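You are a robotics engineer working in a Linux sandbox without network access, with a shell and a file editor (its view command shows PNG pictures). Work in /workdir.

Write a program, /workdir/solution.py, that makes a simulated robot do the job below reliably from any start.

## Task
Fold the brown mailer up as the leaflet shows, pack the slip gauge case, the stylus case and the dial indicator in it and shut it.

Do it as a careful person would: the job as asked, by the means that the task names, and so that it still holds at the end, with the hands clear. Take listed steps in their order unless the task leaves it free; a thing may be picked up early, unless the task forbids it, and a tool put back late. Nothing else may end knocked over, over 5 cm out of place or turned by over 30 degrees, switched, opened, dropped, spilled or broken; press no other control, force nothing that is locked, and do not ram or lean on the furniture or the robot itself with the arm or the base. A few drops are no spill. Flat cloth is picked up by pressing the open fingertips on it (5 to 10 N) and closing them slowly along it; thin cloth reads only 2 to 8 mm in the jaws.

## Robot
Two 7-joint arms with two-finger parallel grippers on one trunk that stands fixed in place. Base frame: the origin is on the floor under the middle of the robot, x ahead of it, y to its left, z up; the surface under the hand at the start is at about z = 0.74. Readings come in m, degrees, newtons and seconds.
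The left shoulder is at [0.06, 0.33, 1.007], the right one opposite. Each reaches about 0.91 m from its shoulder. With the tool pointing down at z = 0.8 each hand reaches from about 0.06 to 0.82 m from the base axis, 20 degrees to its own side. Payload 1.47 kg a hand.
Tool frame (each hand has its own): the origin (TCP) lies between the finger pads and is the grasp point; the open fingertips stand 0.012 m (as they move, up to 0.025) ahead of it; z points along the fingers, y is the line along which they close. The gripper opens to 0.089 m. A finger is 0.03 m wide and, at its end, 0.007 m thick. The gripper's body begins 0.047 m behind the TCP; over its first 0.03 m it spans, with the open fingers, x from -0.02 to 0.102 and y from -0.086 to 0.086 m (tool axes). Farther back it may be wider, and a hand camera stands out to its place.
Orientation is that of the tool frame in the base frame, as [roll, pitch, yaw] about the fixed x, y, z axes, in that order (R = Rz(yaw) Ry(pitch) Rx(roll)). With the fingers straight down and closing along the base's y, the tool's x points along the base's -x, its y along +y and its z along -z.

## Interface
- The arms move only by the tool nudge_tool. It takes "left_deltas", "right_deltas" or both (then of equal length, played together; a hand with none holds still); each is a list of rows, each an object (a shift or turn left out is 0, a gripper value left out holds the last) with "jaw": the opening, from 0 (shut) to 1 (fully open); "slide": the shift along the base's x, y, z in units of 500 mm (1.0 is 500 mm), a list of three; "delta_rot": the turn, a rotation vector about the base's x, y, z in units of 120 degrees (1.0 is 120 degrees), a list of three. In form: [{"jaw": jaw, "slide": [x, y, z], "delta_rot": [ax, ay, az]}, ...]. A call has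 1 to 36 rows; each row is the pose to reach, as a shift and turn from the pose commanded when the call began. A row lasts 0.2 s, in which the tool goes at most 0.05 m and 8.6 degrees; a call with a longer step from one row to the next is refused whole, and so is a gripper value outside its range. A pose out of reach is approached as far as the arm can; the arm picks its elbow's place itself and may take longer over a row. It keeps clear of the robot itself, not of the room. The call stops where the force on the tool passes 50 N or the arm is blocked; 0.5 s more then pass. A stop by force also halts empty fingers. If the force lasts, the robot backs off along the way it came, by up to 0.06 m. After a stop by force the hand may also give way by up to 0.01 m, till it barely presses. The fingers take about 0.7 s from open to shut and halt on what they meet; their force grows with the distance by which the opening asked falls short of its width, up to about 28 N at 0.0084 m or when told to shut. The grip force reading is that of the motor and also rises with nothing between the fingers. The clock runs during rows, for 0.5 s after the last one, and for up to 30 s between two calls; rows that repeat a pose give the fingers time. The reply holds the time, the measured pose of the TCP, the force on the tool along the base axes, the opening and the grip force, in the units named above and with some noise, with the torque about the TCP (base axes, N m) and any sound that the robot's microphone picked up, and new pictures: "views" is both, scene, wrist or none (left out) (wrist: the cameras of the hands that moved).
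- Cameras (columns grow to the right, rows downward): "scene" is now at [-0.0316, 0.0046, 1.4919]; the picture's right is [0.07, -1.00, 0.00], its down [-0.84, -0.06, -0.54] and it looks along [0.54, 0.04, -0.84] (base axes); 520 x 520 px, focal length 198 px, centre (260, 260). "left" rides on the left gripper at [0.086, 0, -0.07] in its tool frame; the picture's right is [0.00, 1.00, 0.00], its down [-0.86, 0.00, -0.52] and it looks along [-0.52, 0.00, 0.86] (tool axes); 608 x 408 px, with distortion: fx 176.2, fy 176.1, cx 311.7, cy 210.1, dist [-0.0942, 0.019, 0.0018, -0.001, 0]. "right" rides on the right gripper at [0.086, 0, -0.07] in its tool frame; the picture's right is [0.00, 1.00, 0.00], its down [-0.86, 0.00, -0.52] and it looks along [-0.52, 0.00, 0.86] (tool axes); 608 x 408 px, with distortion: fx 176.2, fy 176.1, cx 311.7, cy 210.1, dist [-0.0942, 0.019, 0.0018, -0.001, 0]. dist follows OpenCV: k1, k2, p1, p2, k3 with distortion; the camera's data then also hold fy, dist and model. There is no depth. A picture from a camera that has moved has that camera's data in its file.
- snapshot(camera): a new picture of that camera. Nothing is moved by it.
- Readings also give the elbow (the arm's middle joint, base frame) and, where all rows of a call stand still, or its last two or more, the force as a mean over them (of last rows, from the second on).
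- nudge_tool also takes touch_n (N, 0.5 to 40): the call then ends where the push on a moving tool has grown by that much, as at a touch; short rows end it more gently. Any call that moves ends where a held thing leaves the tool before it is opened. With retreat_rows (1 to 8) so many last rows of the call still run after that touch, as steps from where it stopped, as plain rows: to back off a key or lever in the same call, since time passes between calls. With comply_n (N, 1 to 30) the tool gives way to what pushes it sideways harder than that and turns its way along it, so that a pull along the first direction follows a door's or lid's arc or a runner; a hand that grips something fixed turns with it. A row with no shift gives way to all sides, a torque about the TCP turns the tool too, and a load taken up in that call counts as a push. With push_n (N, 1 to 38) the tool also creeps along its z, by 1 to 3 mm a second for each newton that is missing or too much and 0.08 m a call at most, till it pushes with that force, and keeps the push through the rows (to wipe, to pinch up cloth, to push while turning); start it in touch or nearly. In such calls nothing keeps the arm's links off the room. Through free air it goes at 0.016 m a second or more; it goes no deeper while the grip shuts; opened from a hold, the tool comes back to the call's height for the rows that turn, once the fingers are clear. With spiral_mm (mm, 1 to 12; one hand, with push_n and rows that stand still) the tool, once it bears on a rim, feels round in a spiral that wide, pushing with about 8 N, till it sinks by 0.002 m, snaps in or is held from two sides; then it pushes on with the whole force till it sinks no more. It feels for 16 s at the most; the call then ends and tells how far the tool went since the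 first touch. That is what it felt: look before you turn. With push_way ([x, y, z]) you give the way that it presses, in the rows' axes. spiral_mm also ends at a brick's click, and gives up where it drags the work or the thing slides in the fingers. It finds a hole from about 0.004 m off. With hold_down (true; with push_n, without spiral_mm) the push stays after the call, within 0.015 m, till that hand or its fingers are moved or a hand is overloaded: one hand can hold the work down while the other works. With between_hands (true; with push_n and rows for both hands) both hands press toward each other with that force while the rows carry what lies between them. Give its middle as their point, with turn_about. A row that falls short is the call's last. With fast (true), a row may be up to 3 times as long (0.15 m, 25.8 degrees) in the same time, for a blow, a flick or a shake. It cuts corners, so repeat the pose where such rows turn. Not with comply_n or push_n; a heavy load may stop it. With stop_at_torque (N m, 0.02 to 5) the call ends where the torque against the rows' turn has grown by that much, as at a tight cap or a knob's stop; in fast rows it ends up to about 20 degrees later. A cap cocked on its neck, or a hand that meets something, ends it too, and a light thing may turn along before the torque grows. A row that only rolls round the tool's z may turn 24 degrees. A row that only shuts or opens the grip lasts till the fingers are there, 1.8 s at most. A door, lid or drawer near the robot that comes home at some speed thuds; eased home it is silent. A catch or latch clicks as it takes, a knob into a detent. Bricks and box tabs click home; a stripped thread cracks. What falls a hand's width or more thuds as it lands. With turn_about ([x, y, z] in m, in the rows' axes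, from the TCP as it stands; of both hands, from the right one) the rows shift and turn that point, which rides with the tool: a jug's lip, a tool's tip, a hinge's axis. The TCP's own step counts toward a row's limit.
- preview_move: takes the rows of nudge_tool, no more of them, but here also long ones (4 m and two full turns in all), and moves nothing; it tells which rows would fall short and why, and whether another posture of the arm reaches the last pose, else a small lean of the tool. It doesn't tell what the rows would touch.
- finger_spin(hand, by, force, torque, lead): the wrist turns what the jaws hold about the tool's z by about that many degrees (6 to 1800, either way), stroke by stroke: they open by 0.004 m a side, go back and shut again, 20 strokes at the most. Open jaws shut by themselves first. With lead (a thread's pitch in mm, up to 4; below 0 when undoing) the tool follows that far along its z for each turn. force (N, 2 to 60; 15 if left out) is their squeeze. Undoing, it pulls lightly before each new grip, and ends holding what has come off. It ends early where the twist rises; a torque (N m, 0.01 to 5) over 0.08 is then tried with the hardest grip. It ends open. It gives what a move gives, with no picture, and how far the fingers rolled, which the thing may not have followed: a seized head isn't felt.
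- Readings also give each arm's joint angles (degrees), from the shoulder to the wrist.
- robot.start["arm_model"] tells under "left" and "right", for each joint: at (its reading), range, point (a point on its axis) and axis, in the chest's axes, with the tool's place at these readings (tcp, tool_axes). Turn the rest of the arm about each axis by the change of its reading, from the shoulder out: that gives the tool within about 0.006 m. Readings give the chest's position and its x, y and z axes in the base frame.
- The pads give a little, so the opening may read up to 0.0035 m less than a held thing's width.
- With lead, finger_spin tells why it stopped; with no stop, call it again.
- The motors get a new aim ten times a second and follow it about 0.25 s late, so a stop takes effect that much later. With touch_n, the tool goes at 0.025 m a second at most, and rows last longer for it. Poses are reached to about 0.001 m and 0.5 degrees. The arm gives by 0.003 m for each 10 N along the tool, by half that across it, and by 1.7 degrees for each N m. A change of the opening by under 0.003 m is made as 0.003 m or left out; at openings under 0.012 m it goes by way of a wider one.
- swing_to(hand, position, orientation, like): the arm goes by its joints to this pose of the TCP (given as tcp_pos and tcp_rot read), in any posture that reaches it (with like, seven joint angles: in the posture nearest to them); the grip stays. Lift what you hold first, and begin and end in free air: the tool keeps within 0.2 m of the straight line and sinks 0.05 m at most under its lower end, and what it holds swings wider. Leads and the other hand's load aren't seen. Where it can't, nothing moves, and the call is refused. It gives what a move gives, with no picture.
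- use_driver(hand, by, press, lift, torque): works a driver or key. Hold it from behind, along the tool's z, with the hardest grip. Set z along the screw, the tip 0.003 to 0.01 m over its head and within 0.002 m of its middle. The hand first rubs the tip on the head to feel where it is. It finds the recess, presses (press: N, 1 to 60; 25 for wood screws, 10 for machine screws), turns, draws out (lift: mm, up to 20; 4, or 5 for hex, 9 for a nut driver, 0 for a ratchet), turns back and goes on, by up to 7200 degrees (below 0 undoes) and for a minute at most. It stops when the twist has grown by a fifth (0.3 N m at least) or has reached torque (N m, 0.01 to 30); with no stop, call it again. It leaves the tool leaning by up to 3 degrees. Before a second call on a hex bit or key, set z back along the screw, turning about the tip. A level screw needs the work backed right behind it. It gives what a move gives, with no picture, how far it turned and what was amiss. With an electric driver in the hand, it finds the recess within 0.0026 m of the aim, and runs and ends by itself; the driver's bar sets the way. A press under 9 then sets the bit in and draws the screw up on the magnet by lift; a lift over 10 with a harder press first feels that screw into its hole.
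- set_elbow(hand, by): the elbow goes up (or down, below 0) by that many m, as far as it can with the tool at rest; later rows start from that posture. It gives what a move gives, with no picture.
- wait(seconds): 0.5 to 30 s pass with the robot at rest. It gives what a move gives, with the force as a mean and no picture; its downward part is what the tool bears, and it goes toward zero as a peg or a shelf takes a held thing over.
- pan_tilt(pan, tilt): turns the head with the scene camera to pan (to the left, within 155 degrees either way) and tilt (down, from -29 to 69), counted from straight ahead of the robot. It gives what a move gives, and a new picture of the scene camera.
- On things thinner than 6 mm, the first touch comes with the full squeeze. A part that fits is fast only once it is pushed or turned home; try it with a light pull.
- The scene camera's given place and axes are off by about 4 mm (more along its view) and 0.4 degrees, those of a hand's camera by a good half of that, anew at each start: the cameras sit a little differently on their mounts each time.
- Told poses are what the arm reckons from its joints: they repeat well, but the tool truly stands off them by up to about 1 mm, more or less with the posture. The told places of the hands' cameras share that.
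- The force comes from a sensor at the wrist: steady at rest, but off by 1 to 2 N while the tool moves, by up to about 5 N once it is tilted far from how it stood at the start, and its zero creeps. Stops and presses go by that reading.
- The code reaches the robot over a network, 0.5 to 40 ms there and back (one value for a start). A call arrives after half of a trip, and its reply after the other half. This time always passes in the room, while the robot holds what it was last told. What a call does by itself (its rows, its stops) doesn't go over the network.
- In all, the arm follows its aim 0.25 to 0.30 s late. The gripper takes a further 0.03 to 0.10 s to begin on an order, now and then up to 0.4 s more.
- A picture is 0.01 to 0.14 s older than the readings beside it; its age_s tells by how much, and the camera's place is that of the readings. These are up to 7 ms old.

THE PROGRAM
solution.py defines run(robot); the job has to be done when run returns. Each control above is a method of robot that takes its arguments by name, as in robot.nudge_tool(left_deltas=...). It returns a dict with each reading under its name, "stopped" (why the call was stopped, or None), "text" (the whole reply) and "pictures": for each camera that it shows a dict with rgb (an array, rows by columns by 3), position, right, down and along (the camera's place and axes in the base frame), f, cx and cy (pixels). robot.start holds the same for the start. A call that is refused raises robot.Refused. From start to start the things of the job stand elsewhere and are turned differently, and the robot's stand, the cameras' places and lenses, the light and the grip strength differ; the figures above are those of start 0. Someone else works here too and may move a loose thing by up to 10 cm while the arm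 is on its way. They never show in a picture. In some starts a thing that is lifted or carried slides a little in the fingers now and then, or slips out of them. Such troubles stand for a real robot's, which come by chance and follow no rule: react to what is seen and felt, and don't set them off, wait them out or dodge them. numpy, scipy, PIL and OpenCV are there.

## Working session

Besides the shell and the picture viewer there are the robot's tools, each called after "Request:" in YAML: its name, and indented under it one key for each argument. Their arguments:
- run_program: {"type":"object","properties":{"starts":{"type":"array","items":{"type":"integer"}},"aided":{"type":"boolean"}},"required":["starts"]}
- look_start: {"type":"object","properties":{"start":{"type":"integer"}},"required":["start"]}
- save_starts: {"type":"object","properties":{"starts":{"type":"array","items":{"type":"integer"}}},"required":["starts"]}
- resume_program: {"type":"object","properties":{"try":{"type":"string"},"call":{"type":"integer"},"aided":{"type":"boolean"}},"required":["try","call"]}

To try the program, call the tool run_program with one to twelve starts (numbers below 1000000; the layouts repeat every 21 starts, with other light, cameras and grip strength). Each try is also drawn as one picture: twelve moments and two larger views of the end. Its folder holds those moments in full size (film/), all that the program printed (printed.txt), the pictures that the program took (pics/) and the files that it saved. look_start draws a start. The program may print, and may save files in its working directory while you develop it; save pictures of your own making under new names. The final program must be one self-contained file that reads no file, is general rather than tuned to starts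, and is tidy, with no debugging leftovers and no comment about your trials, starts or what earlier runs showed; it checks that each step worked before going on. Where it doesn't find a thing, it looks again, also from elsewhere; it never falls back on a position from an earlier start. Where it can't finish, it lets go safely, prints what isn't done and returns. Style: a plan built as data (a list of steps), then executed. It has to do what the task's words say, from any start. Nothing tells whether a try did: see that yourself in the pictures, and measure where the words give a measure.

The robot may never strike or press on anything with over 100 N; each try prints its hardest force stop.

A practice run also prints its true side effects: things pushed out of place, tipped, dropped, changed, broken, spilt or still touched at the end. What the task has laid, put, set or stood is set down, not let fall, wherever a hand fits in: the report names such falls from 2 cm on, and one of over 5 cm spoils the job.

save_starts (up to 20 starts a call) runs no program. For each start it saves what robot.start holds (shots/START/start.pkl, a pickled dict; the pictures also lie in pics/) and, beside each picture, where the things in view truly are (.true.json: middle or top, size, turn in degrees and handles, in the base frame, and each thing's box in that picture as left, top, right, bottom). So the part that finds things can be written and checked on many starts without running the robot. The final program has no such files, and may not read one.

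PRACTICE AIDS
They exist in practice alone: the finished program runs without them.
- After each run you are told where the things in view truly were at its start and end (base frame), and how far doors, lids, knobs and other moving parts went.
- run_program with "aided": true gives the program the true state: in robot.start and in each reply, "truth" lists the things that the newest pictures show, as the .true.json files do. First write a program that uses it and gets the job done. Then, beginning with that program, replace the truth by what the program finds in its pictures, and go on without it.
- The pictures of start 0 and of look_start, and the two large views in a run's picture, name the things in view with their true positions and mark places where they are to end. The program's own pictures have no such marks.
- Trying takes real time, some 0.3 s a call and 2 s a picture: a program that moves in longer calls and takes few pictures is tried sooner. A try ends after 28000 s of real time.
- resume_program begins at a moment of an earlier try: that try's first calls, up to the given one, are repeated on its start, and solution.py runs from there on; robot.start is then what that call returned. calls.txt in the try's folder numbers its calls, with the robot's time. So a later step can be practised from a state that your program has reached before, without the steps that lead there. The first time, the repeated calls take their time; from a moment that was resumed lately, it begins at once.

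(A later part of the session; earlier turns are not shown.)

```bash
cd /workdir/src && sed -n 420,830p e_job.py
```

```text
        self.look(*HANDS, free=['back wall', 'lid'])
        self.go(hand, self.at([SIDE[hand] * 230, -60, 140], from_side(SIDE[hand], 35)))
        self.take_front_wall(OTHER[hand], NEARLY_UPRIGHT)
        for wall in ('front', 'back'):
            ear = f'{hand} {wall} ear'
            require(self.folds[ear] or self.fold_ear(hand, wall), f'the {ear} does not fold')
            self.folds[ear] = 93
        self.go(hand, self.at([SIDE[hand] * 210, -20, 130], from_side(SIDE[hand], 45)))
        self.leave_front_wall(OTHER[hand])

    def square_up(self):
        """Pinches the tips of both left ears, with the walls leaning alike, and pushes them down till the walls stand.

        The walls stop a little short of upright, for the side walls have to pass between them.
        """
        R, arm = from_front(18), 60
        self.folds.update({'front wall': AT_REST, 'back wall': LEANING, 'lid': 3})
        self.look(*HANDS, free=['back wall'])
        self.take_front_wall('right', LEANING)
        self.folds['front wall'] = LEANING
        self.look('left', free=['back wall'])
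        back = self.folds['back wall'] + 0.8
        front = back + 1.5

        def pinch(height, opening):
            return self.at(np.array([-EAR_CREASE, 1, 11 + arm * cos(back)]) - R[:, 2] * height, R, opening)
        self.arms.move({'right': [self.wall_pinch('right', front)], 'left': [pinch(90, 30)]})
        self.go('left', pinch(0, 30))
        st(self, 'astride', True); fine(self)  #D
        self.go('left', pinch(0, 0))
        require(1.5 < self.arms.opening('left') < 8, 'the left ears are not between the fingers')
        self.go('right', *[(None, None, 30)] * 3, self.wall_pinch('right', front, -30, 30))
        lowest = self.tip('left')[2] - arm * (cos((front + back) / 2) - cos(89.5))
        fine(self)  #D
        for push in (self.tip('left')[2] - lowest + 3, *[1.2] * 8):
            self.go('left', self.shifted('left', -push * UP), STAY, step=1.5)
            fine(self)  #D
            if self.tip('left')[2] < lowest + 0.6 or self.arms.force('left')[2] > 28:
                break
        require(self.tip('left')[2] < lowest + 2, 'the ears do not go down')
        self.press('left', 1, rows=8)
        self.folds.update({'front wall': NEARLY_UPRIGHT, 'back wall': NEARLY_UPRIGHT})
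        fine(self)  #D
        self.look('right', free=['back wall'])
        require(self.folds['back wall'] > 84, 'the walls do not come upright')
        self.recentre('left')

    # -------- the side walls

    def side_pinch(self, hand, x, z, lean, opening):
        """The point that puts the inner fingertip x out from the middle and z up."""
        s = SIDE[hand]
        R = aim([-s * sin(lean), 0, -cos(lean)], [0, -1, 0])
        return self.at([s * (x + opening / 2 * cos(lean)), -25, z - opening / 2 * sin(lean)], R, opening)

    def roll_side(self, hand):
        """Raises the side wall, rolls it over the ears and snaps it in, while the other hand holds the box."""
        holder = OTHER[hand]

        def pinch(*values):
            return self.side_pinch(hand, *values)

        def rising(angle, r=116):
            return pinch(HALF_X + r * cos(angle) + 7 * sin(angle), MID + r * sin(angle) - 7 * cos(angle), np.interp(angle, (6, 25), (42, 60)), 0)

        def rolling(angle, opening=None):
            reach = np.interp(angle, (110, 150), (38, 47))
            crease, r = (HALF_X, reach + 6.7) if angle < 90 else (91.6, reach)
            x, z = crease - r * sin(angle) + MID * cos(angle), MID + WALL + r * cos(angle) + MID * sin(angle)
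            lean = np.interp(angle, (0, 90, 130, 155), (60, 45, 20, -3))
            return pinch(x, z, lean, opening or max(np.interp(angle, (0, 60, 70), (60, 66, 0)), (100.3 - x) / cos(lean)))

        def closing(x, z, lean):
            return pinch(x, z, lean, (100.3 - 38 * sin(lean) - x) / cos(lean))
        self.arms.swing(hand, 'elbow out', pinch(255, 70, 40, 0)[1])
        self.go(hand, pinch(265, 150, 40, 0), pinch(255, 50, 40, 0), pinch(250, 8, 40, 0))
        st(self, 'beside', True)  #D
        level = (*self.arms.goal[holder], None)
        self.go(holder, self.tilted(holder, 9))
        self.go(hand, pinch(218, 6, 40, 0), pinch(214, 20, 42, 0))
        self.go(holder, level)
        st(self, 'level')  #D
        self.go(hand, *[rising(angle) for angle in np.linspace(14, 50, 5)], *[rising(*row) for row in ramp((50, 116), (5, 90, 110))])
        st(self, 'risen', True)  #D
        self.go(hand, *[rolling(0, opening) for opening in range(10, 61, 10)], *[rolling(angle) for angle in np.linspace(10, 110, 15)])
        st(self, 'roll110')  #D
        self.go(hand, *[rolling(angle) for angle in np.linspace(117, 155, 7)], closing(66, 17, -5), closing(61, 8, -8))
        st(self, 'deep', True)  #D
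        self.go(hand, *[closing(*row) for row in ramp((61, 8, -8), (4, 73, 8.5, -8), (6, 83, 9.5, -5), (4, 91, 10, 0))], *[(None, None, 0)] * 2)
        st(self, 'closed')  #D
        require(6 < self.arms.opening(hand) < 14, f'the {hand} wall does not fold down inside')
        self.folds.update({'front wall': UPRIGHT, 'back wall': UPRIGHT, f'{hand} outer wall': 90, f'{hand} wall top': 93, f'{hand} inner wall': 86})

    def seat_tabs(self, hand):
        """Presses on top of the side wall till its tabs click home."""
        s, R = SIDE[hand], from_front(0)
        self.go(hand, *[(None, None, 26)] * 2, self.at([s * 95, -20, 85], R, 26))
        for y, force in ((-20, 24), (15, 30), (-30, 30)):
            self.go(hand, self.at([s * 95, y, 85], R), STAY, self.at([s * 95, y, 72], R))
            self.press(hand, force, rows=6)
            st(self, 'pressed')  #D
            self.lift(hand, by=35)
            if self.arms.clicks >= 2 * sum(self.folds[f'{side} outer wall'] > 0 for side in HANDS):
                return
        raise Trouble(f'the tabs of the {hand} wall do not click home')

    def take_side(self, hand):
        self.go(hand, self.side_pinch(hand, 82, 90, 0, 26), self.side_pinch(hand, 82, 35, 0, 26), (None, None, 0))
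        st(self, 'side held', True)  #D
        require(6 < self.arms.opening(hand) < 14, f'the {hand} wall is not between the fingers')

    def leave_side(self, hand):
        self.go(hand, *[(None, None, 24)] * 2, self.shifted(hand, [0, -25 * (self.tip(hand)[2] < 20), 85]))

    # -------- packing

    def grip(self, name, place, lean, above=0, opening=0):
        """The point for a grip across the thing, as it lies at that place, with the camera opposite its x."""
        R = turn(UP, place[2]) @ aim([sin(lean), 0, -cos(lean)], [-1, 0, 0])
        return np.array([*place[:2], TABLE + 2.4 + 15 * abs(sin(lean)) + above]) + R[:, 2] * (2 - tips_ahead(ITEMS[name].width)), R, opening

    def pick(self, name, outward=False):
        """Takes the thing from the table, with the fingers leaning as for packing or else outward, for a longer reach.

        Gives the hand, whether the thing's x points to the camera, and the lean.
        """
        item = ITEMS[name]
        wide = min(FULL, item.width + 26)
        for _ in range(6):
            place = self.lying[name]
            hand, arm = self.hand_for(place), self.from_shoulder(place)
            s, heading = SIDE[hand], np.degrees(np.arctan2(arm[1], arm[0]))
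            yaw = heading - s * (110 + wrapped(-s * (place[2] - heading) - 110, 180))
            lean = np.interp(length(arm), (600, 700), (5, 18)) * cos(yaw - heading) if outward else PACKING_LEAN
            hover = self.arms.within(hand, place, 690)
            self.go(hand, *self.detour(hand, self.grip(name, (*hover, yaw), lean, 70, FULL)), STAY)
            seen = fit_item(self.eyes.views(hand), item, self.parts(), place)
            dbg('  hover', name, place.round(), None if seen is None else seen.round(1), truth_item(self, name), self.arms.joints(hand).round())  #D
            if seen is None:
                self.seek(name)
                continue
            self.lying[name] = seen
            yaw += wrapped(seen[2] - yaw, 180)
            if length(seen[:2] - place[:2]) > 25 or -s * (yaw - heading) < 10:
                continue
            above, near, lowest = (self.grip(name, (*seen[:2], yaw), lean, height, wide) for height in (40, 17, 0))
            self.go(hand, above, near)
            if self.go(hand, lowest, touch_n=4, step=5):
                self.go(hand, (None, None, 0))
                st(self, 'gripped')  #D
                if abs(self.arms.opening(hand) - item.width) < 6:
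                    self.arms.carried = {hand: name}
                    return hand, abs(wrapped(seen[2] - yaw)) > 90, lean
            self.go(hand, *[(None, None, wide)] * 2, self.shifted(hand, 60 * UP))
        raise Trouble(f'the {name} does not come into the fingers')

    def detour(self, hand, point):
        """Points that take the hand high enough over the table, and round the standing lid, to that point."""
        height = max(self.arms.goal[hand][0][2], TABLE + 110)
        points = [self.arms.goal[hand][0]]
        if self.folds['back wall'] and max(points[0][0], point[0][0]) > self.place[0]:
            points.append(carry(lying(self.place), [SIDE[hand] * 280, -30, 0]))
        over = np.array([*point[0][:2], max(point[0][2], TABLE + 110)]), *point[1:]
        return [(np.array([*p[:2], height]), None, None) for p in points] + self.round_to(hand, over) + [point]

    def round_to(self, hand, point):
        """Points that take the hand to that point, turning the way that keeps the wrist off its stop."""
        p, R = self.arms.goal[hand]
        midway = (np.array([*(p + point[0])[:2] / 2, point[0][2]]), turn(UP, -SIDE[hand] * 100) @ DOWN, None)
        return [midway, point] if length(twist(point[1], R)) > 140 else [point]

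    def set_down(self, hand, name, lowest, slack):
        """Lowers the thing till it bears, and opens the fingers by slack."""
        self.go(hand, lowest, touch_n=3, step=2.5)
        st(self, 'set')  #D
        self.arms.carried = {}
        self.go(hand, *[(None, None, ITEMS[name].width + slack)] * 3)

    def put_in(self, name):
        """Sets the thing down in the middle part of the box, then pushes it aside to leave room for the next."""
        item, idle = ITEMS[name], OTHER[self.hand_for(self.lying[name])]
        self.go(idle, self.aside(idle))
        hand, flipped, _ = self.pick(name)
        s, y = SIDE[hand], 4 + (0 if not item.stem else 5 if flipped else -9)

        def held(x, y, above, lean=0):
            p, R, _ = self.grip(name, (*carry(lying(self.place), [x, y, 0])[:2], self.place[2] - SQUARE), PACKING_LEAN, above)
            T = about(p + R[:, 2] * 20, self.axes[:, 1], lean)
            return carry(T, p), T[:3, :3] @ R, None
        self.go(hand, self.shifted(hand, 28 * UP), *self.round_to(hand, held(s * ROOM_TO_TURN, -30, 28)), held(s * 180, -15, 28),
                held(s * 170, -10, 84), held(item.berth, -3, 84, item.lean), STAY, step=30)
        require(self.go(hand, held(item.berth, y, 65, item.lean), held(item.berth, y, 26, item.lean), touch_n=6, step=5),
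                f'something is in the way of the {name}')
        st(self, 'inside', True)  #D
        self.set_down(hand, name, held(item.berth, y, -1, item.lean), 7)
        self.lying[name] = self.place.copy()
        if item.rest > item.berth:
            R, side = from_front(PACKING_LEAN), item.berth - item.width / 2 - 15
            self.go(hand, self.shifted(hand, 26 * UP), STAY)
            self.go(hand, self.at([side, y, 36], R))
            if self.go(hand, self.at([side, y, 26], R), self.at([side, y, 11], R), touch_n=5, step=5):
                self.go(hand, self.at([item.rest - item.width / 2 - 13, y, 11], R), step=7)
                st(self, 'shoved')  #D
                self.go(hand, self.shifted(hand, [-4, 0, 3]))
        self.go(hand, self.shifted(hand, [0, -15, 90]))

    def draw(self, spot, by):
        """Draws the thing that lies at that spot along under the fingertips."""
        hand, R = 'right' if spot[0] > 0 else 'left', from_front(5)
        self.go(OTHER[hand], self.aside(OTHER[hand]))
        self.go(hand, *self.detour(hand, self.at([*spot, 90], R)), STAY)
        self.go(hand, self.at([*spot, 12], R), touch_n=3, step=4)
        require(self.tip(hand)[2] < 30, 'something is in the way of the fingers')
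        shifts = np.linspace(0, 1, 2 + int(length(by) / 4))[1:, None] * [*by, 0]
        self.go(hand, *[STAY] * 2, *[self.shifted(hand, shift) for shift in shifts], push_n=5, push_way=(-UP).tolist())
        st(self, 'drawn')  #D
        self.lift(hand, by=80)

    def pack(self, name):
        """Puts the thing in the box, wherever it has come to lie, and sees that it leaves room for the flaps."""
        item = ITEMS[name]
        for _ in range(7):
            views = self.look(*HANDS)
            place = find_packed(views, item, self.place, self.folds)
            if place is None:
                if self.beside_box(name) is not None and self.note_items(views, [name]):
                    self.seek(name)
                spot = self.beside_box(name)
                if spot is None:
                    self.put_in(name)
                else:
                    self.draw(spot, (np.sign(spot[0]) * (ROOM_TO_TURN + 20), -30) - spot)
                    self.lying[name] = np.array([*self.arms.goal[self.hand_for(self.lying[name])][0][:2], self.lying[name][2]])
                continue
            dbg('  packed', name, truth_item(self, name, True))  #D
            corners = item.parts(place)[0][:, :2]
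            least, most = CLEAR_OF_FLAPS[0] - corners.min(0), CLEAR_OF_FLAPS[1] - corners.max(0)
            by = np.clip((item.rest, 3) - place[:2], least + 4, most - 4)
            if length(by) < 12 and (least < 0).all() and (most > 0).all():
                return
            self.draw(place[:2], by)
        raise Trouble(f'the {name} does not come to its place in the box')

    def beside_box(self, name):
        """Where the thing lies, if that is too near the box for the hand to turn over it."""
        spot = self.local([*self.lying[name][:2], TABLE])[:2]
        return spot if abs(spot[0]) < ROOM_TO_TURN - 20 else None

    # -------- the lid

    def centre_box(self):
        self.look(*HANDS, free=['lid'])
        if length(self.place[:2] - self.site[:2]) > 15 or abs(self.place[2] - SQUARE) > 4:
            self.take_side('left')
            self.recentre('left')
            self.leave_side('left')
            self.look(*HANDS, free=['lid'])

    def wing_pinch(self, hand, wing, lid, opening, above=0, lead=0):
        s = SIDE[hand]
        on = folded({'back wall': UPRIGHT, 'lid': lid, f'{hand} wing': wing})[f'{hand} wing']
        return self.at([s * (WING_CREASE + 30) + self.slid, LID_CREASE + 80 + above, MID], aim([0, -1, 0], [s * cos(lead), 0, sin(lead)]), opening, on)

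    def move_wings(self, *rows, **options):
        return self.arms.move({hand: [self.wing_pinch(hand, *row) for row in rows] for hand in HANDS}, **options)

    def take_wings(self):
        """Comes down astride both wings and closes on them, which bends them part of the way in."""
        self.centre_box()
        lid = self.folds['lid']
        self.arms.move({hand: [self.aside(hand)] for hand in HANDS})
        for hand in HANDS:
            self.arms.swing(hand, 'over the wing', self.wing_pinch(hand, 0, lid, 66, 0, WING_BITE)[1])
        self.move_wings((0, lid, 66, 130, WING_BITE), (0, lid, 66, 100, WING_BITE), (0, lid, 66, 100, WING_BITE))
        require(self.move_wings((0, lid, 66, 0, WING_BITE), touch_n=8, step=5), 'the fingers do not get astride the wings')
        st(self, 'over', True)  #D
        bite = [(WING_BITE - lead, lid, CARD + 1 + 30 * sin(lead) / cos(lead), 0, lead) for lead in np.linspace(WING_BITE, 0, 9)]
        self.move_wings((0, lid, 52, 0, WING_BITE), *bite[:4])
        st(self, 'bitten', True)  #D
        self.move_wings(*bite[4:], (WING_BITE, lid, 0))
        st(self, 'pinched', True)  #D
        require(all(1.5 < self.arms.opening(hand) < 6 for hand in HANDS), 'the wings are not between the fingers')

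    def fold_wings(self):
        """Folds the wings in and tilts the lid by them till they are between the side walls.

        If the box has turned while the fingers closed, they sit unevenly on the wings, and the hands allow for that.
        """
        place, lid = self.place, self.folds['lid']
        self.folds.update({'left wing': WING_BITE, 'right wing': WING_BITE})
        self.locate(self.eyes.views(*HANDS), ['lid', 'left wing', 'right wing'])
        skew, self.place = np.clip(self.place[2] - place[2], -7, 7), place
        dbg('NOTE skew', skew)  #D
        self.slid = WING_CREASE * sin(skew) / sin(WING_BITE)
        self.move_wings(*ramp((WING_BITE, lid, 0), (2, WING_BITE + 5, lid, 0), (5, 96, lid, 0), (3, 96, lid, 0), (4, 96, 28, 0),
                              (2, 91, 42, 0), (2, 91, LID_TILT, 0)))
        st(self, 'tilted', True)  #D
        self.folds.update({'lid': LID_TILT, 'left wing': 89, 'right wing': 89})

    def leave_wing(self, hand):
        self.go(hand, *[self.wing_pinch(hand, 89, LID_TILT, 16)] * 3, self.wing_pinch(hand, 89, LID_TILT, 16, 45))
        self.go(hand, self.shifted(hand, [SIDE[hand] * 70, 20, 70]))

    def tuck_pinch(self, lid, tuck, opening, out=0):
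        on = folded({'back wall': UPRIGHT, 'lid': lid, 'tuck': tuck})['tuck']
        return self.at([58 + out, TUCK_CREASE + 36, MID], aim([-1, 0, 0], [0, -1, 0]), opening, on)

    def take_tuck(self):
        """The right hand goes from its wing to the tuck flap, so that the lid is held all the time."""
        self.leave_wing('right')
        self.arms.swing('right', 'level', self.tuck_pinch(LID_TILT, 0, 40)[1])
        self.go('right', self.tuck_pinch(LID_TILT, 0, 40, 120), self.tuck_pinch(LID_TILT, 0, 40))
        st(self, 'astride', True)  #D
        self.go('right', self.tuck_pinch(LID_TILT, 0, 0))
        require(1.5 < self.arms.opening('right') < 6, 'the tuck flap is not between the fingers')
        self.leave_wing('left')

    def straddle(self, lid, tuck, on_lid, on_tuck, gap=0, back=0):
        """The point with one fingertip on the lid and one on the tuck flap, that far from the crease between them."""
        moved = folded({'back wall': UPRIGHT, 'lid': lid, 'tuck': tuck})
        top = carry(moved['lid'], [-25, TUCK_CREASE - on_lid, 0])
        front = carry(moved['tuck'], [-25, TUCK_CREASE + on_tuck, -gap])
        return self.at((top + front) / 2 + np.array([0, -0.3, 1]) * back, aim(np.cross(top - front, [1, 0, 0]), [-1, 0, 0]), length(top - front))

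    def fold_tuck(self):
        """The right hand creases the tuck flap and leaves it, with the lid, in the fork of the left hand."""
        lid = LID_TILT
        self.arms.swing('left', 'camera out', self.straddle(lid, 0, 45, 30, 3)[1])
        self.go('left', *[self.straddle(lid, 0, 45, 30, 3, back) for back in (70, 10, 0)])
        st(self, 'straddled', True)  #D
        for angles in ([*np.linspace(8, 88, 11), 88, 88, 88], np.linspace(80, 40, 6)):
            self.arms.move({'right': [self.tuck_pinch(lid, angle, 0) for angle in angles],
                            'left': [self.straddle(lid + 2, angle, 45, 32, 4) for angle in angles]})
            st(self, 'folded', True)  #D
        self.go('right', *[self.tuck_pinch(lid + 1, 40, 24)] * 3)
        self.go('right', self.tuck_pinch(lid + 1, 40, 24, 70))

    def shut(self):
        """While the right hand holds the box, the left one guides the tuck flap in and presses the lid home."""
        def on_lid(angle, lean, opening):
            tip = carry(folded({'back wall': UPRIGHT, 'lid': angle})['lid'], [-25, TUCK_CREASE - 48, 0])
            return self.at(tip - np.array([0, cos(lean), sin(lean)]) * opening / 2, aim([0, sin(lean), -cos(lean)], [-1, 0, 0]), opening)
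        hold = aim([-sin(68), 0, -cos(68)], [0, 1, 0])
        self.go('right', self.at([130, 10, 100], hold), self.at([115, 10, 84], hold), self.at([94.5, 10, 77], hold))
        self.press('right', 15, rows=3, hold_down=True)
        st(self, 'held', True)  #D
        self.go('left', *[self.straddle(*row) for row in ramp((LID_TILT + 2, 40, 45, 32), (10, LID_TILT, 130, 50, 42))])
        st(self, 'tucked', True)  #D
        self.go('left', *[self.straddle(*row) for row in ramp((LID_TILT, 130, 50, 42), (5, 69, 126, 50, 40))])
        st(self, 'entered', True)  #D
        self.go('left', *[on_lid(*row) for row in ramp((70, 25, 44), (2, 70, 18, 64), (4, 73, -10, 70))])
        st(self, 'turned', True)  #D
        self.go('left', *[on_lid(angle, -10, 70) for angle in (78, 83, 88)])
        self.press('left', 10, rows=15)
        st(self, 'pressed')  #D
        self.lift('right', by=80)
        self.lift('left', by=80)
        self.folds.update({'lid': 91, 'tuck': 89})
        self.arms.move({hand: [self.shifted(hand, [SIDE[hand] * 90, -20, 60]), STAY] for hand in HANDS})
        require(self.locate(self.eyes.views('scene', *HANDS), ['lid']) and self.folds['lid'] > 85, 'the lid does not stay shut')
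        st(self, 'end', look=True)  #D

    def let_go(self):
        """Sets down what a hand carries, opens the fingers a little and takes both hands up and out of the way."""
        carried, self.arms.carried = self.arms.carried, {}
        self.arms.sync(*HANDS)
        for hand, name in carried.items():
            if self.arms.opening(hand) > 10:
                x, y, z = self.tip(hand)
                if abs(x) < ROOM_TO_TURN and self.folds['back wall']:
                    self.go(hand, self.shifted(hand, [0, 0, 88 - z]), self.shifted(hand, [SIDE[hand] * (ROOM_TO_TURN + 20) - x, -30 - y, 88 - z]))
                self.go(hand, self.shifted(hand, -max(self.tip(hand)[2] - 3, 0) * UP), touch_n=3, step=5)
            self.lying[name] = np.array([*self.arms.goal[hand][0][:2], 0])
        self.arms.move({hand: [(None, None, min(FULL, self.arms.opening(hand) + 16))] * 3 for hand in HANDS})
        for hand in HANDS:
            p, R = self.arms.goal[hand]
            if p[2] < TABLE + 180:
                with suppress(Trouble):
                    self.go(hand, (p - 70 * R[:, 2], None, None))
                self.arms.sync(hand)
                self.arms.rise(hand, 200)


Step = namedtuple('Step', 'words method arguments tries', defaults=((), 1))
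PLAN = [
    Step('find the blank and the things to pack', Job.survey, tries=2),
    Step('make room and slide the blank to the work place', Job.make_room, tries=6),
    Step('calibrate the hand cameras', Job.calibrate, tries=3),
    Step('fold the front wall up', Job.raise_front_wall, tries=6),
    Step('fold the back wall up', Job.raise_back_wall, tries=4),
    Step('fold the right ears in', Job.fold_ears, ['right'], tries=3),
    Step('fold the left ears in', Job.fold_ears, ['left'], tries=3),
    Step('set the walls square', Job.square_up, tries=4),
    Step('roll the right wall over its ears', Job.roll_side, ['right']),
    Step('click the right tabs home', Job.seat_tabs, ['right']),
    Step('take hold of the right wall', Job.take_side, ['right']),
    Step('let go of the left ears', Job.leave_side, ['left']),
    Step('roll the left wall over its ears', Job.roll_side, ['left']),
    Step('click the left tabs home', Job.seat_tabs, ['left']),
    Step('let go of the right wall', Job.leave_side, ['right']),
    Step('bring the elbows up', Job.elbows_up, tries=2),
    *[Step(f'pack the {name}', Job.pack, [name], tries=6) for name in ITEMS],
    Step('take hold of the wings', Job.take_wings, tries=4),
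    Step('fold the wings in', Job.fold_wings),
    Step('take hold of the tuck flap', Job.take_tuck),
    Step('fold the tuck flap', Job.fold_tuck),
    Step('shut the lid', Job.shut),
]
```

```bash
cd /workdir/src && cat a_geometry.py b_model.py f_run.py z_dev.py; cat /workdir/dev/sum.py
```

```text
"""Folds a roll-end mailer, packs three things in it and shuts it.

Lengths are in mm and angles in degrees. The mailer's own frame has its origin on the table under the middle of
the box's floor, X to the right, Y toward the lid and Z up.
"""
import re
from collections import namedtuple
from contextlib import suppress

import cv2
import numpy as np
from scipy.spatial.transform import Rotation

HANDS = ('left', 'right')
SIDE = {'left': -1, 'right': 1}
OTHER = {'left': 'right', 'right': 'left'}
TABLE = 740.0
FULL = 88.8
UP = np.array([0., 0., 1.])


class Trouble(Exception):
    """A step did not work."""


def require(fact, complaint):
    if not fact:
        raise Trouble(complaint)


# ---------------------------------------------------------------- geometry

def sin(angle):
    return np.sin(np.radians(angle))


def cos(angle):
    return np.cos(np.radians(angle))


def wrapped(angle, period=360):
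    return (angle + period / 2) % period - period / 2


def length(v):
    return float(np.linalg.norm(v))


def unit(v):
    return np.asarray(v, float) / length(v)


def turn(axis, angle):
    x, y, z = unit(axis)
    cross = np.array([[0, -z, y], [z, 0, -x], [-y, x, 0]])
    return np.eye(3) + sin(angle) * cross + (1 - cos(angle)) * cross @ cross


def twist(R, R0):
    """The rotation vector from R0 to R."""
    return Rotation.from_matrix(R @ R0.T).as_rotvec(degrees=True)


def twisted(vector):
    return Rotation.from_rotvec(vector, degrees=True).as_matrix()


def rigid(R, p):
    T = np.eye(4)
    T[:3, :3], T[:3, 3] = R, p
    return T


def lying(place):
    """The frame of a thing that lies on the table at x, y, yaw."""
    return rigid(turn(UP, place[2]), [place[0], place[1], TABLE])


def about(point, axis, angle):
    R = turn(axis, angle)
    return rigid(R, np.asarray(point, float) - R @ np.asarray(point, float))


def carry(T, points):
    return np.asarray(points, float) @ T[:3, :3].T + T[:3, 3]


def at_height(points, z):
    points = np.asarray(points, float)
    return np.concatenate([points, np.full(points.shape[:-1] + (1,), z)], -1)


def lattice(*axes):
    return np.stack(np.meshgrid(*axes, indexing='ij'), -1).reshape(-1, len(axes)).astype(float)


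def rectangle(x0, x1, y0, y1):
    return [(x0, y0), (x1, y0), (x1, y1), (x0, y1)]


def filling(outline, spacing):
    """Points spread over a convex outline."""
    outline = np.asarray(outline, np.float32)
    spans = [np.linspace(a + 1, b - 1, int((b - a) / spacing) + 2) for a, b in zip(outline.min(0), outline.max(0))]
    return np.array([p for p in lattice(*spans) if cv2.pointPolygonTest(outline, tuple(p), False) >= 0])


def ramp(first, *legs):
    """The rows of values from first on through legs, each a number of rows and the values that it ends at."""
    rows = [np.array(first, float)]
    for count, *values in legs:
        rows += list(np.linspace(rows[-1], values, count + 1)[1:])
    return rows[1:]


# ---------------------------------------------------------------- the mailer and the things to pack

HALF_X, HALF_Y, WALL, CARD = 98.3, 61.5, 65.0, 3.0
MID = CARD / 2
LID_CREASE, TUCK_CREASE, WING_CREASE, EAR_CREASE = 126.5, 246.2, 87.3, 95.0


def panels():
    """Each panel of the flat blank: its parent, a point of its crease, its outward direction and its outline."""
    table = {
        'floor': (None, None, None, rectangle(-HALF_X, HALF_X, -HALF_Y, HALF_Y)),
        'front wall': ('floor', (0, -HALF_Y), (0, -1), rectangle(-EAR_CREASE, EAR_CREASE, -HALF_Y - WALL, -HALF_Y)),
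        'back wall': ('floor', (0, HALF_Y), (0, 1), rectangle(-EAR_CREASE, EAR_CREASE, HALF_Y, LID_CREASE)),
        'lid': ('back wall', (0, LID_CREASE), (0, 1), rectangle(-WING_CREASE, WING_CREASE, LID_CREASE, TUCK_CREASE)),
        'tuck': ('lid', (0, TUCK_CREASE), (0, 1), [(-82, TUCK_CREASE), (82, TUCK_CREASE), (82, 288), (77, 299), (66, 303.5),
                                                   (-66, 303.5), (-77, 299), (-82, 288)]),
    }
    ear = np.array([(EAR_CREASE, 64), (152, 64), (152, 108), (128, 121), (EAR_CREASE, 124.5)])
    wing = np.array([(WING_CREASE, 127.5), (104, 132), (119, 143), (143, 178), (143, 218), (WING_CREASE, 237)])
    for side, s in SIDE.items():
        for name, parent, crease, outline in (
                ('front ear', 'front wall', EAR_CREASE, ear * (1, -1)),
                ('back ear', 'back wall', EAR_CREASE, ear),
                ('wing', 'lid', WING_CREASE, wing),
                ('outer wall', 'floor', HALF_X, rectangle(HALF_X, 163.3, -62, 62)),
                ('wall top', f'{side} outer wall', 163.3, rectangle(163.3, 170, -60, 60)),
                ('inner wall', f'{side} wall top', 170, [(170, -59), (232, -56), (232, 56), (170, 59)])):
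            table[f'{side} {name}'] = (parent, (s * crease, 0), (s, 0), np.array(outline) * (s, 1))
    return table


PANELS = panels()


def folded(folds):
    """For each panel, what takes it from its place in the flat blank to its place at these fold angles."""
    moved = {}
    for name, (parent, point, outward, _) in PANELS.items():
        moved[name] = moved[parent] if parent else np.eye(4)
        if folds.get(name):
            moved[name] = moved[name] @ about([*point, MID], [outward[1], -outward[0], 0], folds[name])
    return moved


def prism(outline, foot, top):
    return np.vstack([at_height(outline, foot), at_height(outline, top)])


SLABS = {name: prism(panel[3], 0, CARD) for name, panel in PANELS.items()}
SPECKS = {name: at_height(filling(panel[3], 30), CARD) for name, panel in PANELS.items()}


def mailer_parts(place, folds, points=SLABS):
    """The corners, or other points, of each panel in the base frame."""
    frame = lying(place)
    return [carry(frame @ T, points[name]) for name, T in folded(folds).items()]


class Item:
    """A thing to pack.

    Its outline lies about the place of the grip, with its length along x, and shows between two heights. On the
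    table its tones lie in a range and fall through three levels at its edge; against card a part of them, its
    tints, stands out. It is set down in the box at the X of its berth, with the hand leaning by lean, and pushed
    on to the X of its rest.
    """

    def __init__(self, outline, heights, tones, edge, tints, berth, rest, lean=0, stem=0):
        self.outline, self.heights, self.tones, self.edge, self.tints = np.array(outline), heights, tones, edge, tints
        self.berth, self.rest, self.lean, self.stem, self.top = berth, rest, lean, stem, heights[1]
        self.width = np.ptp(self.outline[:, 1])
        self.radius = np.linalg.norm(self.outline, axis=1).max()
        corners = self.outline * (1 + 16 / self.outline.max(0))
        self.ring = at_height(np.linspace(corners, np.roll(corners, 1, 0), 48 // len(corners), endpoint=False).reshape(-1, 2), 8)

    def parts(self, place):
        return [carry(lying(place), prism(self.outline, *self.heights))]


CARD_EDGE = (0.5, 0, -0.55)
ITEMS = {
    'slip gauge case': Item(rectangle(-42.5, 42.5, -22, 22), (1, 18), (0.4, 2.8), (0.3, 0.2, -0.4), (1.3, 2.5), berth=24, rest=58),
    'stylus case': Item(rectangle(-37.5, 37.5, -15, 15), (1, 17), (2.8, 12), (0.2, 1.3, 0.1), (2.6, 12), berth=-1, rest=19),
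    'dial indicator': Item([(21.5 * cos(a), 21.5 * sin(a)) for a in range(0, 360, 15)], (15, 16), (-0.3, 0.65),
                           (-0.25, -0.4, -0.6), (-0.3, 0.55), berth=-35, rest=-35, lean=7, stem=50),
}


def perform(job, step):
    """Does the step, letting go and starting afresh after a trouble; tells whether it is done."""
    for attempt in range(step.tries):
        try:
            if attempt:
                job.elbows_up()
            step.method(job, *step.arguments)
            return True
        except (Trouble, job.arms.robot.Refused) as trouble:
            failed(job)  #D
            print(f'Could not {step.words}: {trouble}.')
        try:
            job.let_go()
        except (Trouble, job.arms.robot.Refused) as trouble:
            dbg('FAILED', traceback.format_exc()[-300:])  #D
            print(f'Could not take the hands away: {trouble}.')
    return False


def run(robot):
    job = Job(robot)
    for index, step in enumerate(PLAN):
        if skip(job, index, step.words): continue  #D
        if not perform(job, step):
            print('Not done:', '; '.join(later.words for later in PLAN[index:]) + '.')
            return
    print('The mailer is folded, packed and shut.')


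# ---- development only
import time, pickle, base64, zlib, traceback
np.set_printoptions(precision=2, suppress=True, linewidth=200)
_LOG = open('log.txt', 'w'); _T0 = time.time(); _TRUTH = {}; _CALLS = [0]
RESUME = None
STOP_AT = None
def dbg(*a):
    _LOG.write(' '.join(str(x) for x in a) + '\n'); _LOG.flush()
def _things(rep):
    return {x['name']: x for x in rep.get('truth') or []}
class Spy:
    def __init__(s, robot):
        s._r = robot; s.Refused = robot.Refused; s.start = dict(robot.start); s.truth = _things(robot.start)
        if RESUME: s.start.update(RESUME['model']); _CALLS[0] = RESUME['call']
    def __getattr__(s, name):
        def call(**k):
            _CALLS[0] += 1
            r = getattr(s._r, name)(**k)
            if r.get('truth'): s.truth = _things(r); _TRUTH.update(s.truth)
            if name == 'snapshot' and r.get('truth'): open('truths.txt', 'a').write(repr((_CALLS[0], k['camera'], r['truth'])) + '\n')
            try: _trace(name, r, s.truth)
            except Exception: pass
            return r
        return call
def _trace(name, r, th):
    g = lambda n: '-' if n not in th else ','.join(f'{x * 1000:.0f}' for x in th[n]['centre']) + f";{th[n]['yaw']:.0f}" + (f"t{th[n]['tilt']}" if th[n]['tilt'] else '')
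    h = lambda k: ','.join(f'{x * 1000:.0f}' for x in r[k + '_tcp_pos']) + ' F' + ','.join(f'{x:.0f}' for x in r[k + '_contact_force'])
    if name != 'snapshot': open('trace.txt', 'a').write(f"{_CALLS[0]} {name[:5]} t{r['t']:.1f} B{g('brown mailer')} L{h('left')} R{h('right')} | " + ' '.join(g(n) for n in ITEMS) + '\n')
def truth_item(j, name, inbox=False):
    t = j.arms.robot.truth.get(name)
    if not t: return None
    c = np.array(t['centre']) * 1000; yaw = t['yaw']
    if ITEMS[name].stem: c = c + [-13 * sin(yaw), 13 * cos(yaw), 0]; yaw -= 90
    if inbox: return carry(np.linalg.inv(lying(j.place)), c).round(), round(wrapped(yaw - j.place[2])), t['tilt']
    return np.array([*c[:2], wrapped(yaw)]).round()
def st(*a, **k):
    try: _st(*a, **k)
    except Exception: dbg('st failed', traceback.format_exc()[-200:])
def _st(j, tag, q=False, look=False):
    a = j.arms; rep = a.last; th = a.robot.truth; m = th.get('brown mailer')
    ab = lambda n: ''.join(w[0] for w in n.split()[2:]) if 'lid' != n[13:] else 'lid'
    f = lambda v, d=0: ','.join(f'{x:.{int(d)}f}' for x in v)
    out = [] if look else [f"{h[0].upper()}({f(j.tip(h))})F({f(j.axes.T @ a.force(h))})w{a.opening(h):.0f}" + (f"q[{f(a.joints(h))}]" if q else '') for h in HANDS]
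    if look: out = [f"P({f(j.place, 1)})", ' '.join(f"{k}~{j.folds[k]:.0f}" for k in ('front wall', 'back wall', 'lid') if j.folds[k])]
    box = f"B({f(carry(np.linalg.inv(lying(j.place)), np.array(m['centre']) * 1000), look)};{wrapped(m['yaw'] - j.place[2]):.0f})" + (f"t{m['tilt']}" if m['tilt'] else '') if m else ''
    known = lambda n, t: abs(t['now'] - j.folds.get(n[13:].replace('lid wing', 'wing').replace('tuck flap', 'tuck'), 0)) < 2.5 and not (look and n[13:] in ('front wall', 'back wall') and t['now'] > 3)
    heard = ' '.join(l for l in rep['text'].split('\n') if l.startswith('heard'))
    dbg(f"{tag} t{rep['t']:.0f}", *out, box, ' '.join(f"{ab(n)}={t['now']:.0f}" for n, t in sorted(th.items()) if 'now' in t and not known(n, t)), heard)
def fine(j, hand='left', names=('front wall', 'back wall')):
    th = j.arms.robot.truth; m = th.get('brown mailer')
    dbg('   fine', j.tip(hand).round(1), (j.axes.T @ j.arms.force(hand)).round(1), round(j.arms.opening(hand), 1), [th.get('brown mailer ' + n, {}).get('now') for n in names], m and carry(np.linalg.inv(lying(j.place)), np.array(m['centre']) * 1000).round(1))
def skip(j, index, words):
    if RESUME and index < RESUME['index']: return True
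    if RESUME and index == RESUME['index']:
        s = RESUME['job']
        for k in ('place', 'site', 'folds', 'lying', 'slid'): setattr(j, k, s[k])
        if s['chart']: j.chart = Chart.__new__(Chart); j.chart.__dict__.update(s['chart'])
        j.eyes.casts.update(s['casts']); j.eyes.mounts.update(s['mounts']); j.arms.goal = s['goal']; j.arms.clicks = s['clicks']; j.arms.last = {**s['last'], **j.arms.last}
    if STOP_AT is not None and index >= STOP_AT: return True
    s = {k: getattr(j, k) for k in ('place', 'site', 'folds', 'lying', 'slid')}
    s.update(chart=j.chart and j.chart.__dict__, casts=j.eyes.casts, mounts=j.eyes.mounts, goal=j.arms.goal, clicks=j.arms.clicks, last={k: v for k, v in j.arms.last.items() if k not in ('pictures', 'truth')})
    state = dict(index=index, call=_CALLS[0], job=s, model={k: j.arms.robot.start[k] for k in ('arm_model', 'chest axes', 'chest position')})
    open('states.txt', 'a').write(f"{index} {_CALLS[0]} {base64.b64encode(zlib.compress(pickle.dumps(state))).decode()}\n")
    dbg(f"== {index} {words} call {_CALLS[0]} t{j.arms.last['t']:.0f} real {time.time() - _T0:.0f}")
    return False
def failed(j):
    dbg('FAILED', traceback.format_exc()[-700:])
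    if j.place is not None: st(j, 'failed', True)
    j.eyes.views('scene', *HANDS)
_run = run
def run(robot):
    try: _run(Spy(robot))
    except Exception: dbg(traceback.format_exc()[-1500:]); raise
    dbg('END real', round(time.time() - _T0))
"""sum.py RUN [all|STEP..]: anomalies of each try of a run"""
import sys,glob,re
for d in sorted(glob.glob(f'/workdir/runs/{sys.argv[1]}*')):
    try: L=open(d+'/log.txt').read().split('\n')
    except OSError: continue
    print('##',d.split('/')[-1]); step=''; errs=[]; full=sys.argv[2:]; out=[]; fine=''; tb=False; prev=''
    for l in L:
        l=re.sub(r' [lr][bf]e=(89|90|91)\b','',l); q=re.findall(r'q\[([^]]*)\]',l)
        if l.startswith('=='): step=l.split()[1]; continue
        if 'all' in full or step in full: print(step,l[:210]); continue
        l=re.sub(r'q\[[^]]*\]','',l); show=False
        if l.startswith('FAILED'): tb=True
        if l.startswith('failed'): tb=False; show=True
        if tb: show='Trouble:' in l or 'Error' in l or 'Refused' in l
        if l.startswith('  fit'):
            w=l.split(); show=w[1]=='5' and step not in '01' or step not in '01' and int(w[-2])<4.5*int(w[-1])
        if l.startswith(('looked','calibrated')):
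            m=re.search(r'B\(([^,]*),([^,]*),',l); errs.append(f'{m[1]},{m[2]}' if m else '?')
        if l.startswith('   fine'): fine=re.search(r'\] \S+ (\[[^]]*\])',l)[1]
        if l.startswith(('STOP','  packed','site','END','end','Traceback','st failed','NOTE')) or 'None' in l and l.startswith(('  hover','  items')): show='left the tool' not in l or step in('1','16','17','18')
        if l.startswith('  astray'):
            v=[float(x) for x in re.search(r'\[([^]]*)\]',l)[1].split()]; show=not(v[2]<-4 and abs(v[0])<5 and abs(v[1])<5)
        if l.startswith(('parked','stroked t')) and step=='1': out.append(l[0])
        F=[[float(x) for x in f.split(',')] for f in re.findall(r'F\(([^)]*)\)',l)]
        if any(max(abs(f[0]),abs(f[1]))>(12 if f[2]>12 or step=='3' else 5) for f in F) or (l.startswith(('over','set ','inside','gripped','shoved')) and step!='3' and any(abs(f[2])>5 for f in F)): show=True
        m=re.search(r'B\(([^,]*),([^,]*),[^;]*;([^)]*)\)',l)
        if m and step not in('0','1') and (max(abs(float(m[1])),abs(float(m[2])))>(12 if step in'34' else 7 if step=='23' else 4) or abs(float(m[3]))>2): show=True
        if l.startswith('roll110') and not re.search(r'[lr]wt=(9\d|10\d)',l): show=True
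        if any(abs(float(x.split(',')[6]))>172 or abs(float(x.split(',')[0]))>170 for x in q): l+=' QLIM'; show=True
        if 'heard' in l and 'click, click' not in l: show=True
        if show: print(step,l[:190])
    print('moves',''.join(out),'walls',fine,'errs',' '.join(errs))
```

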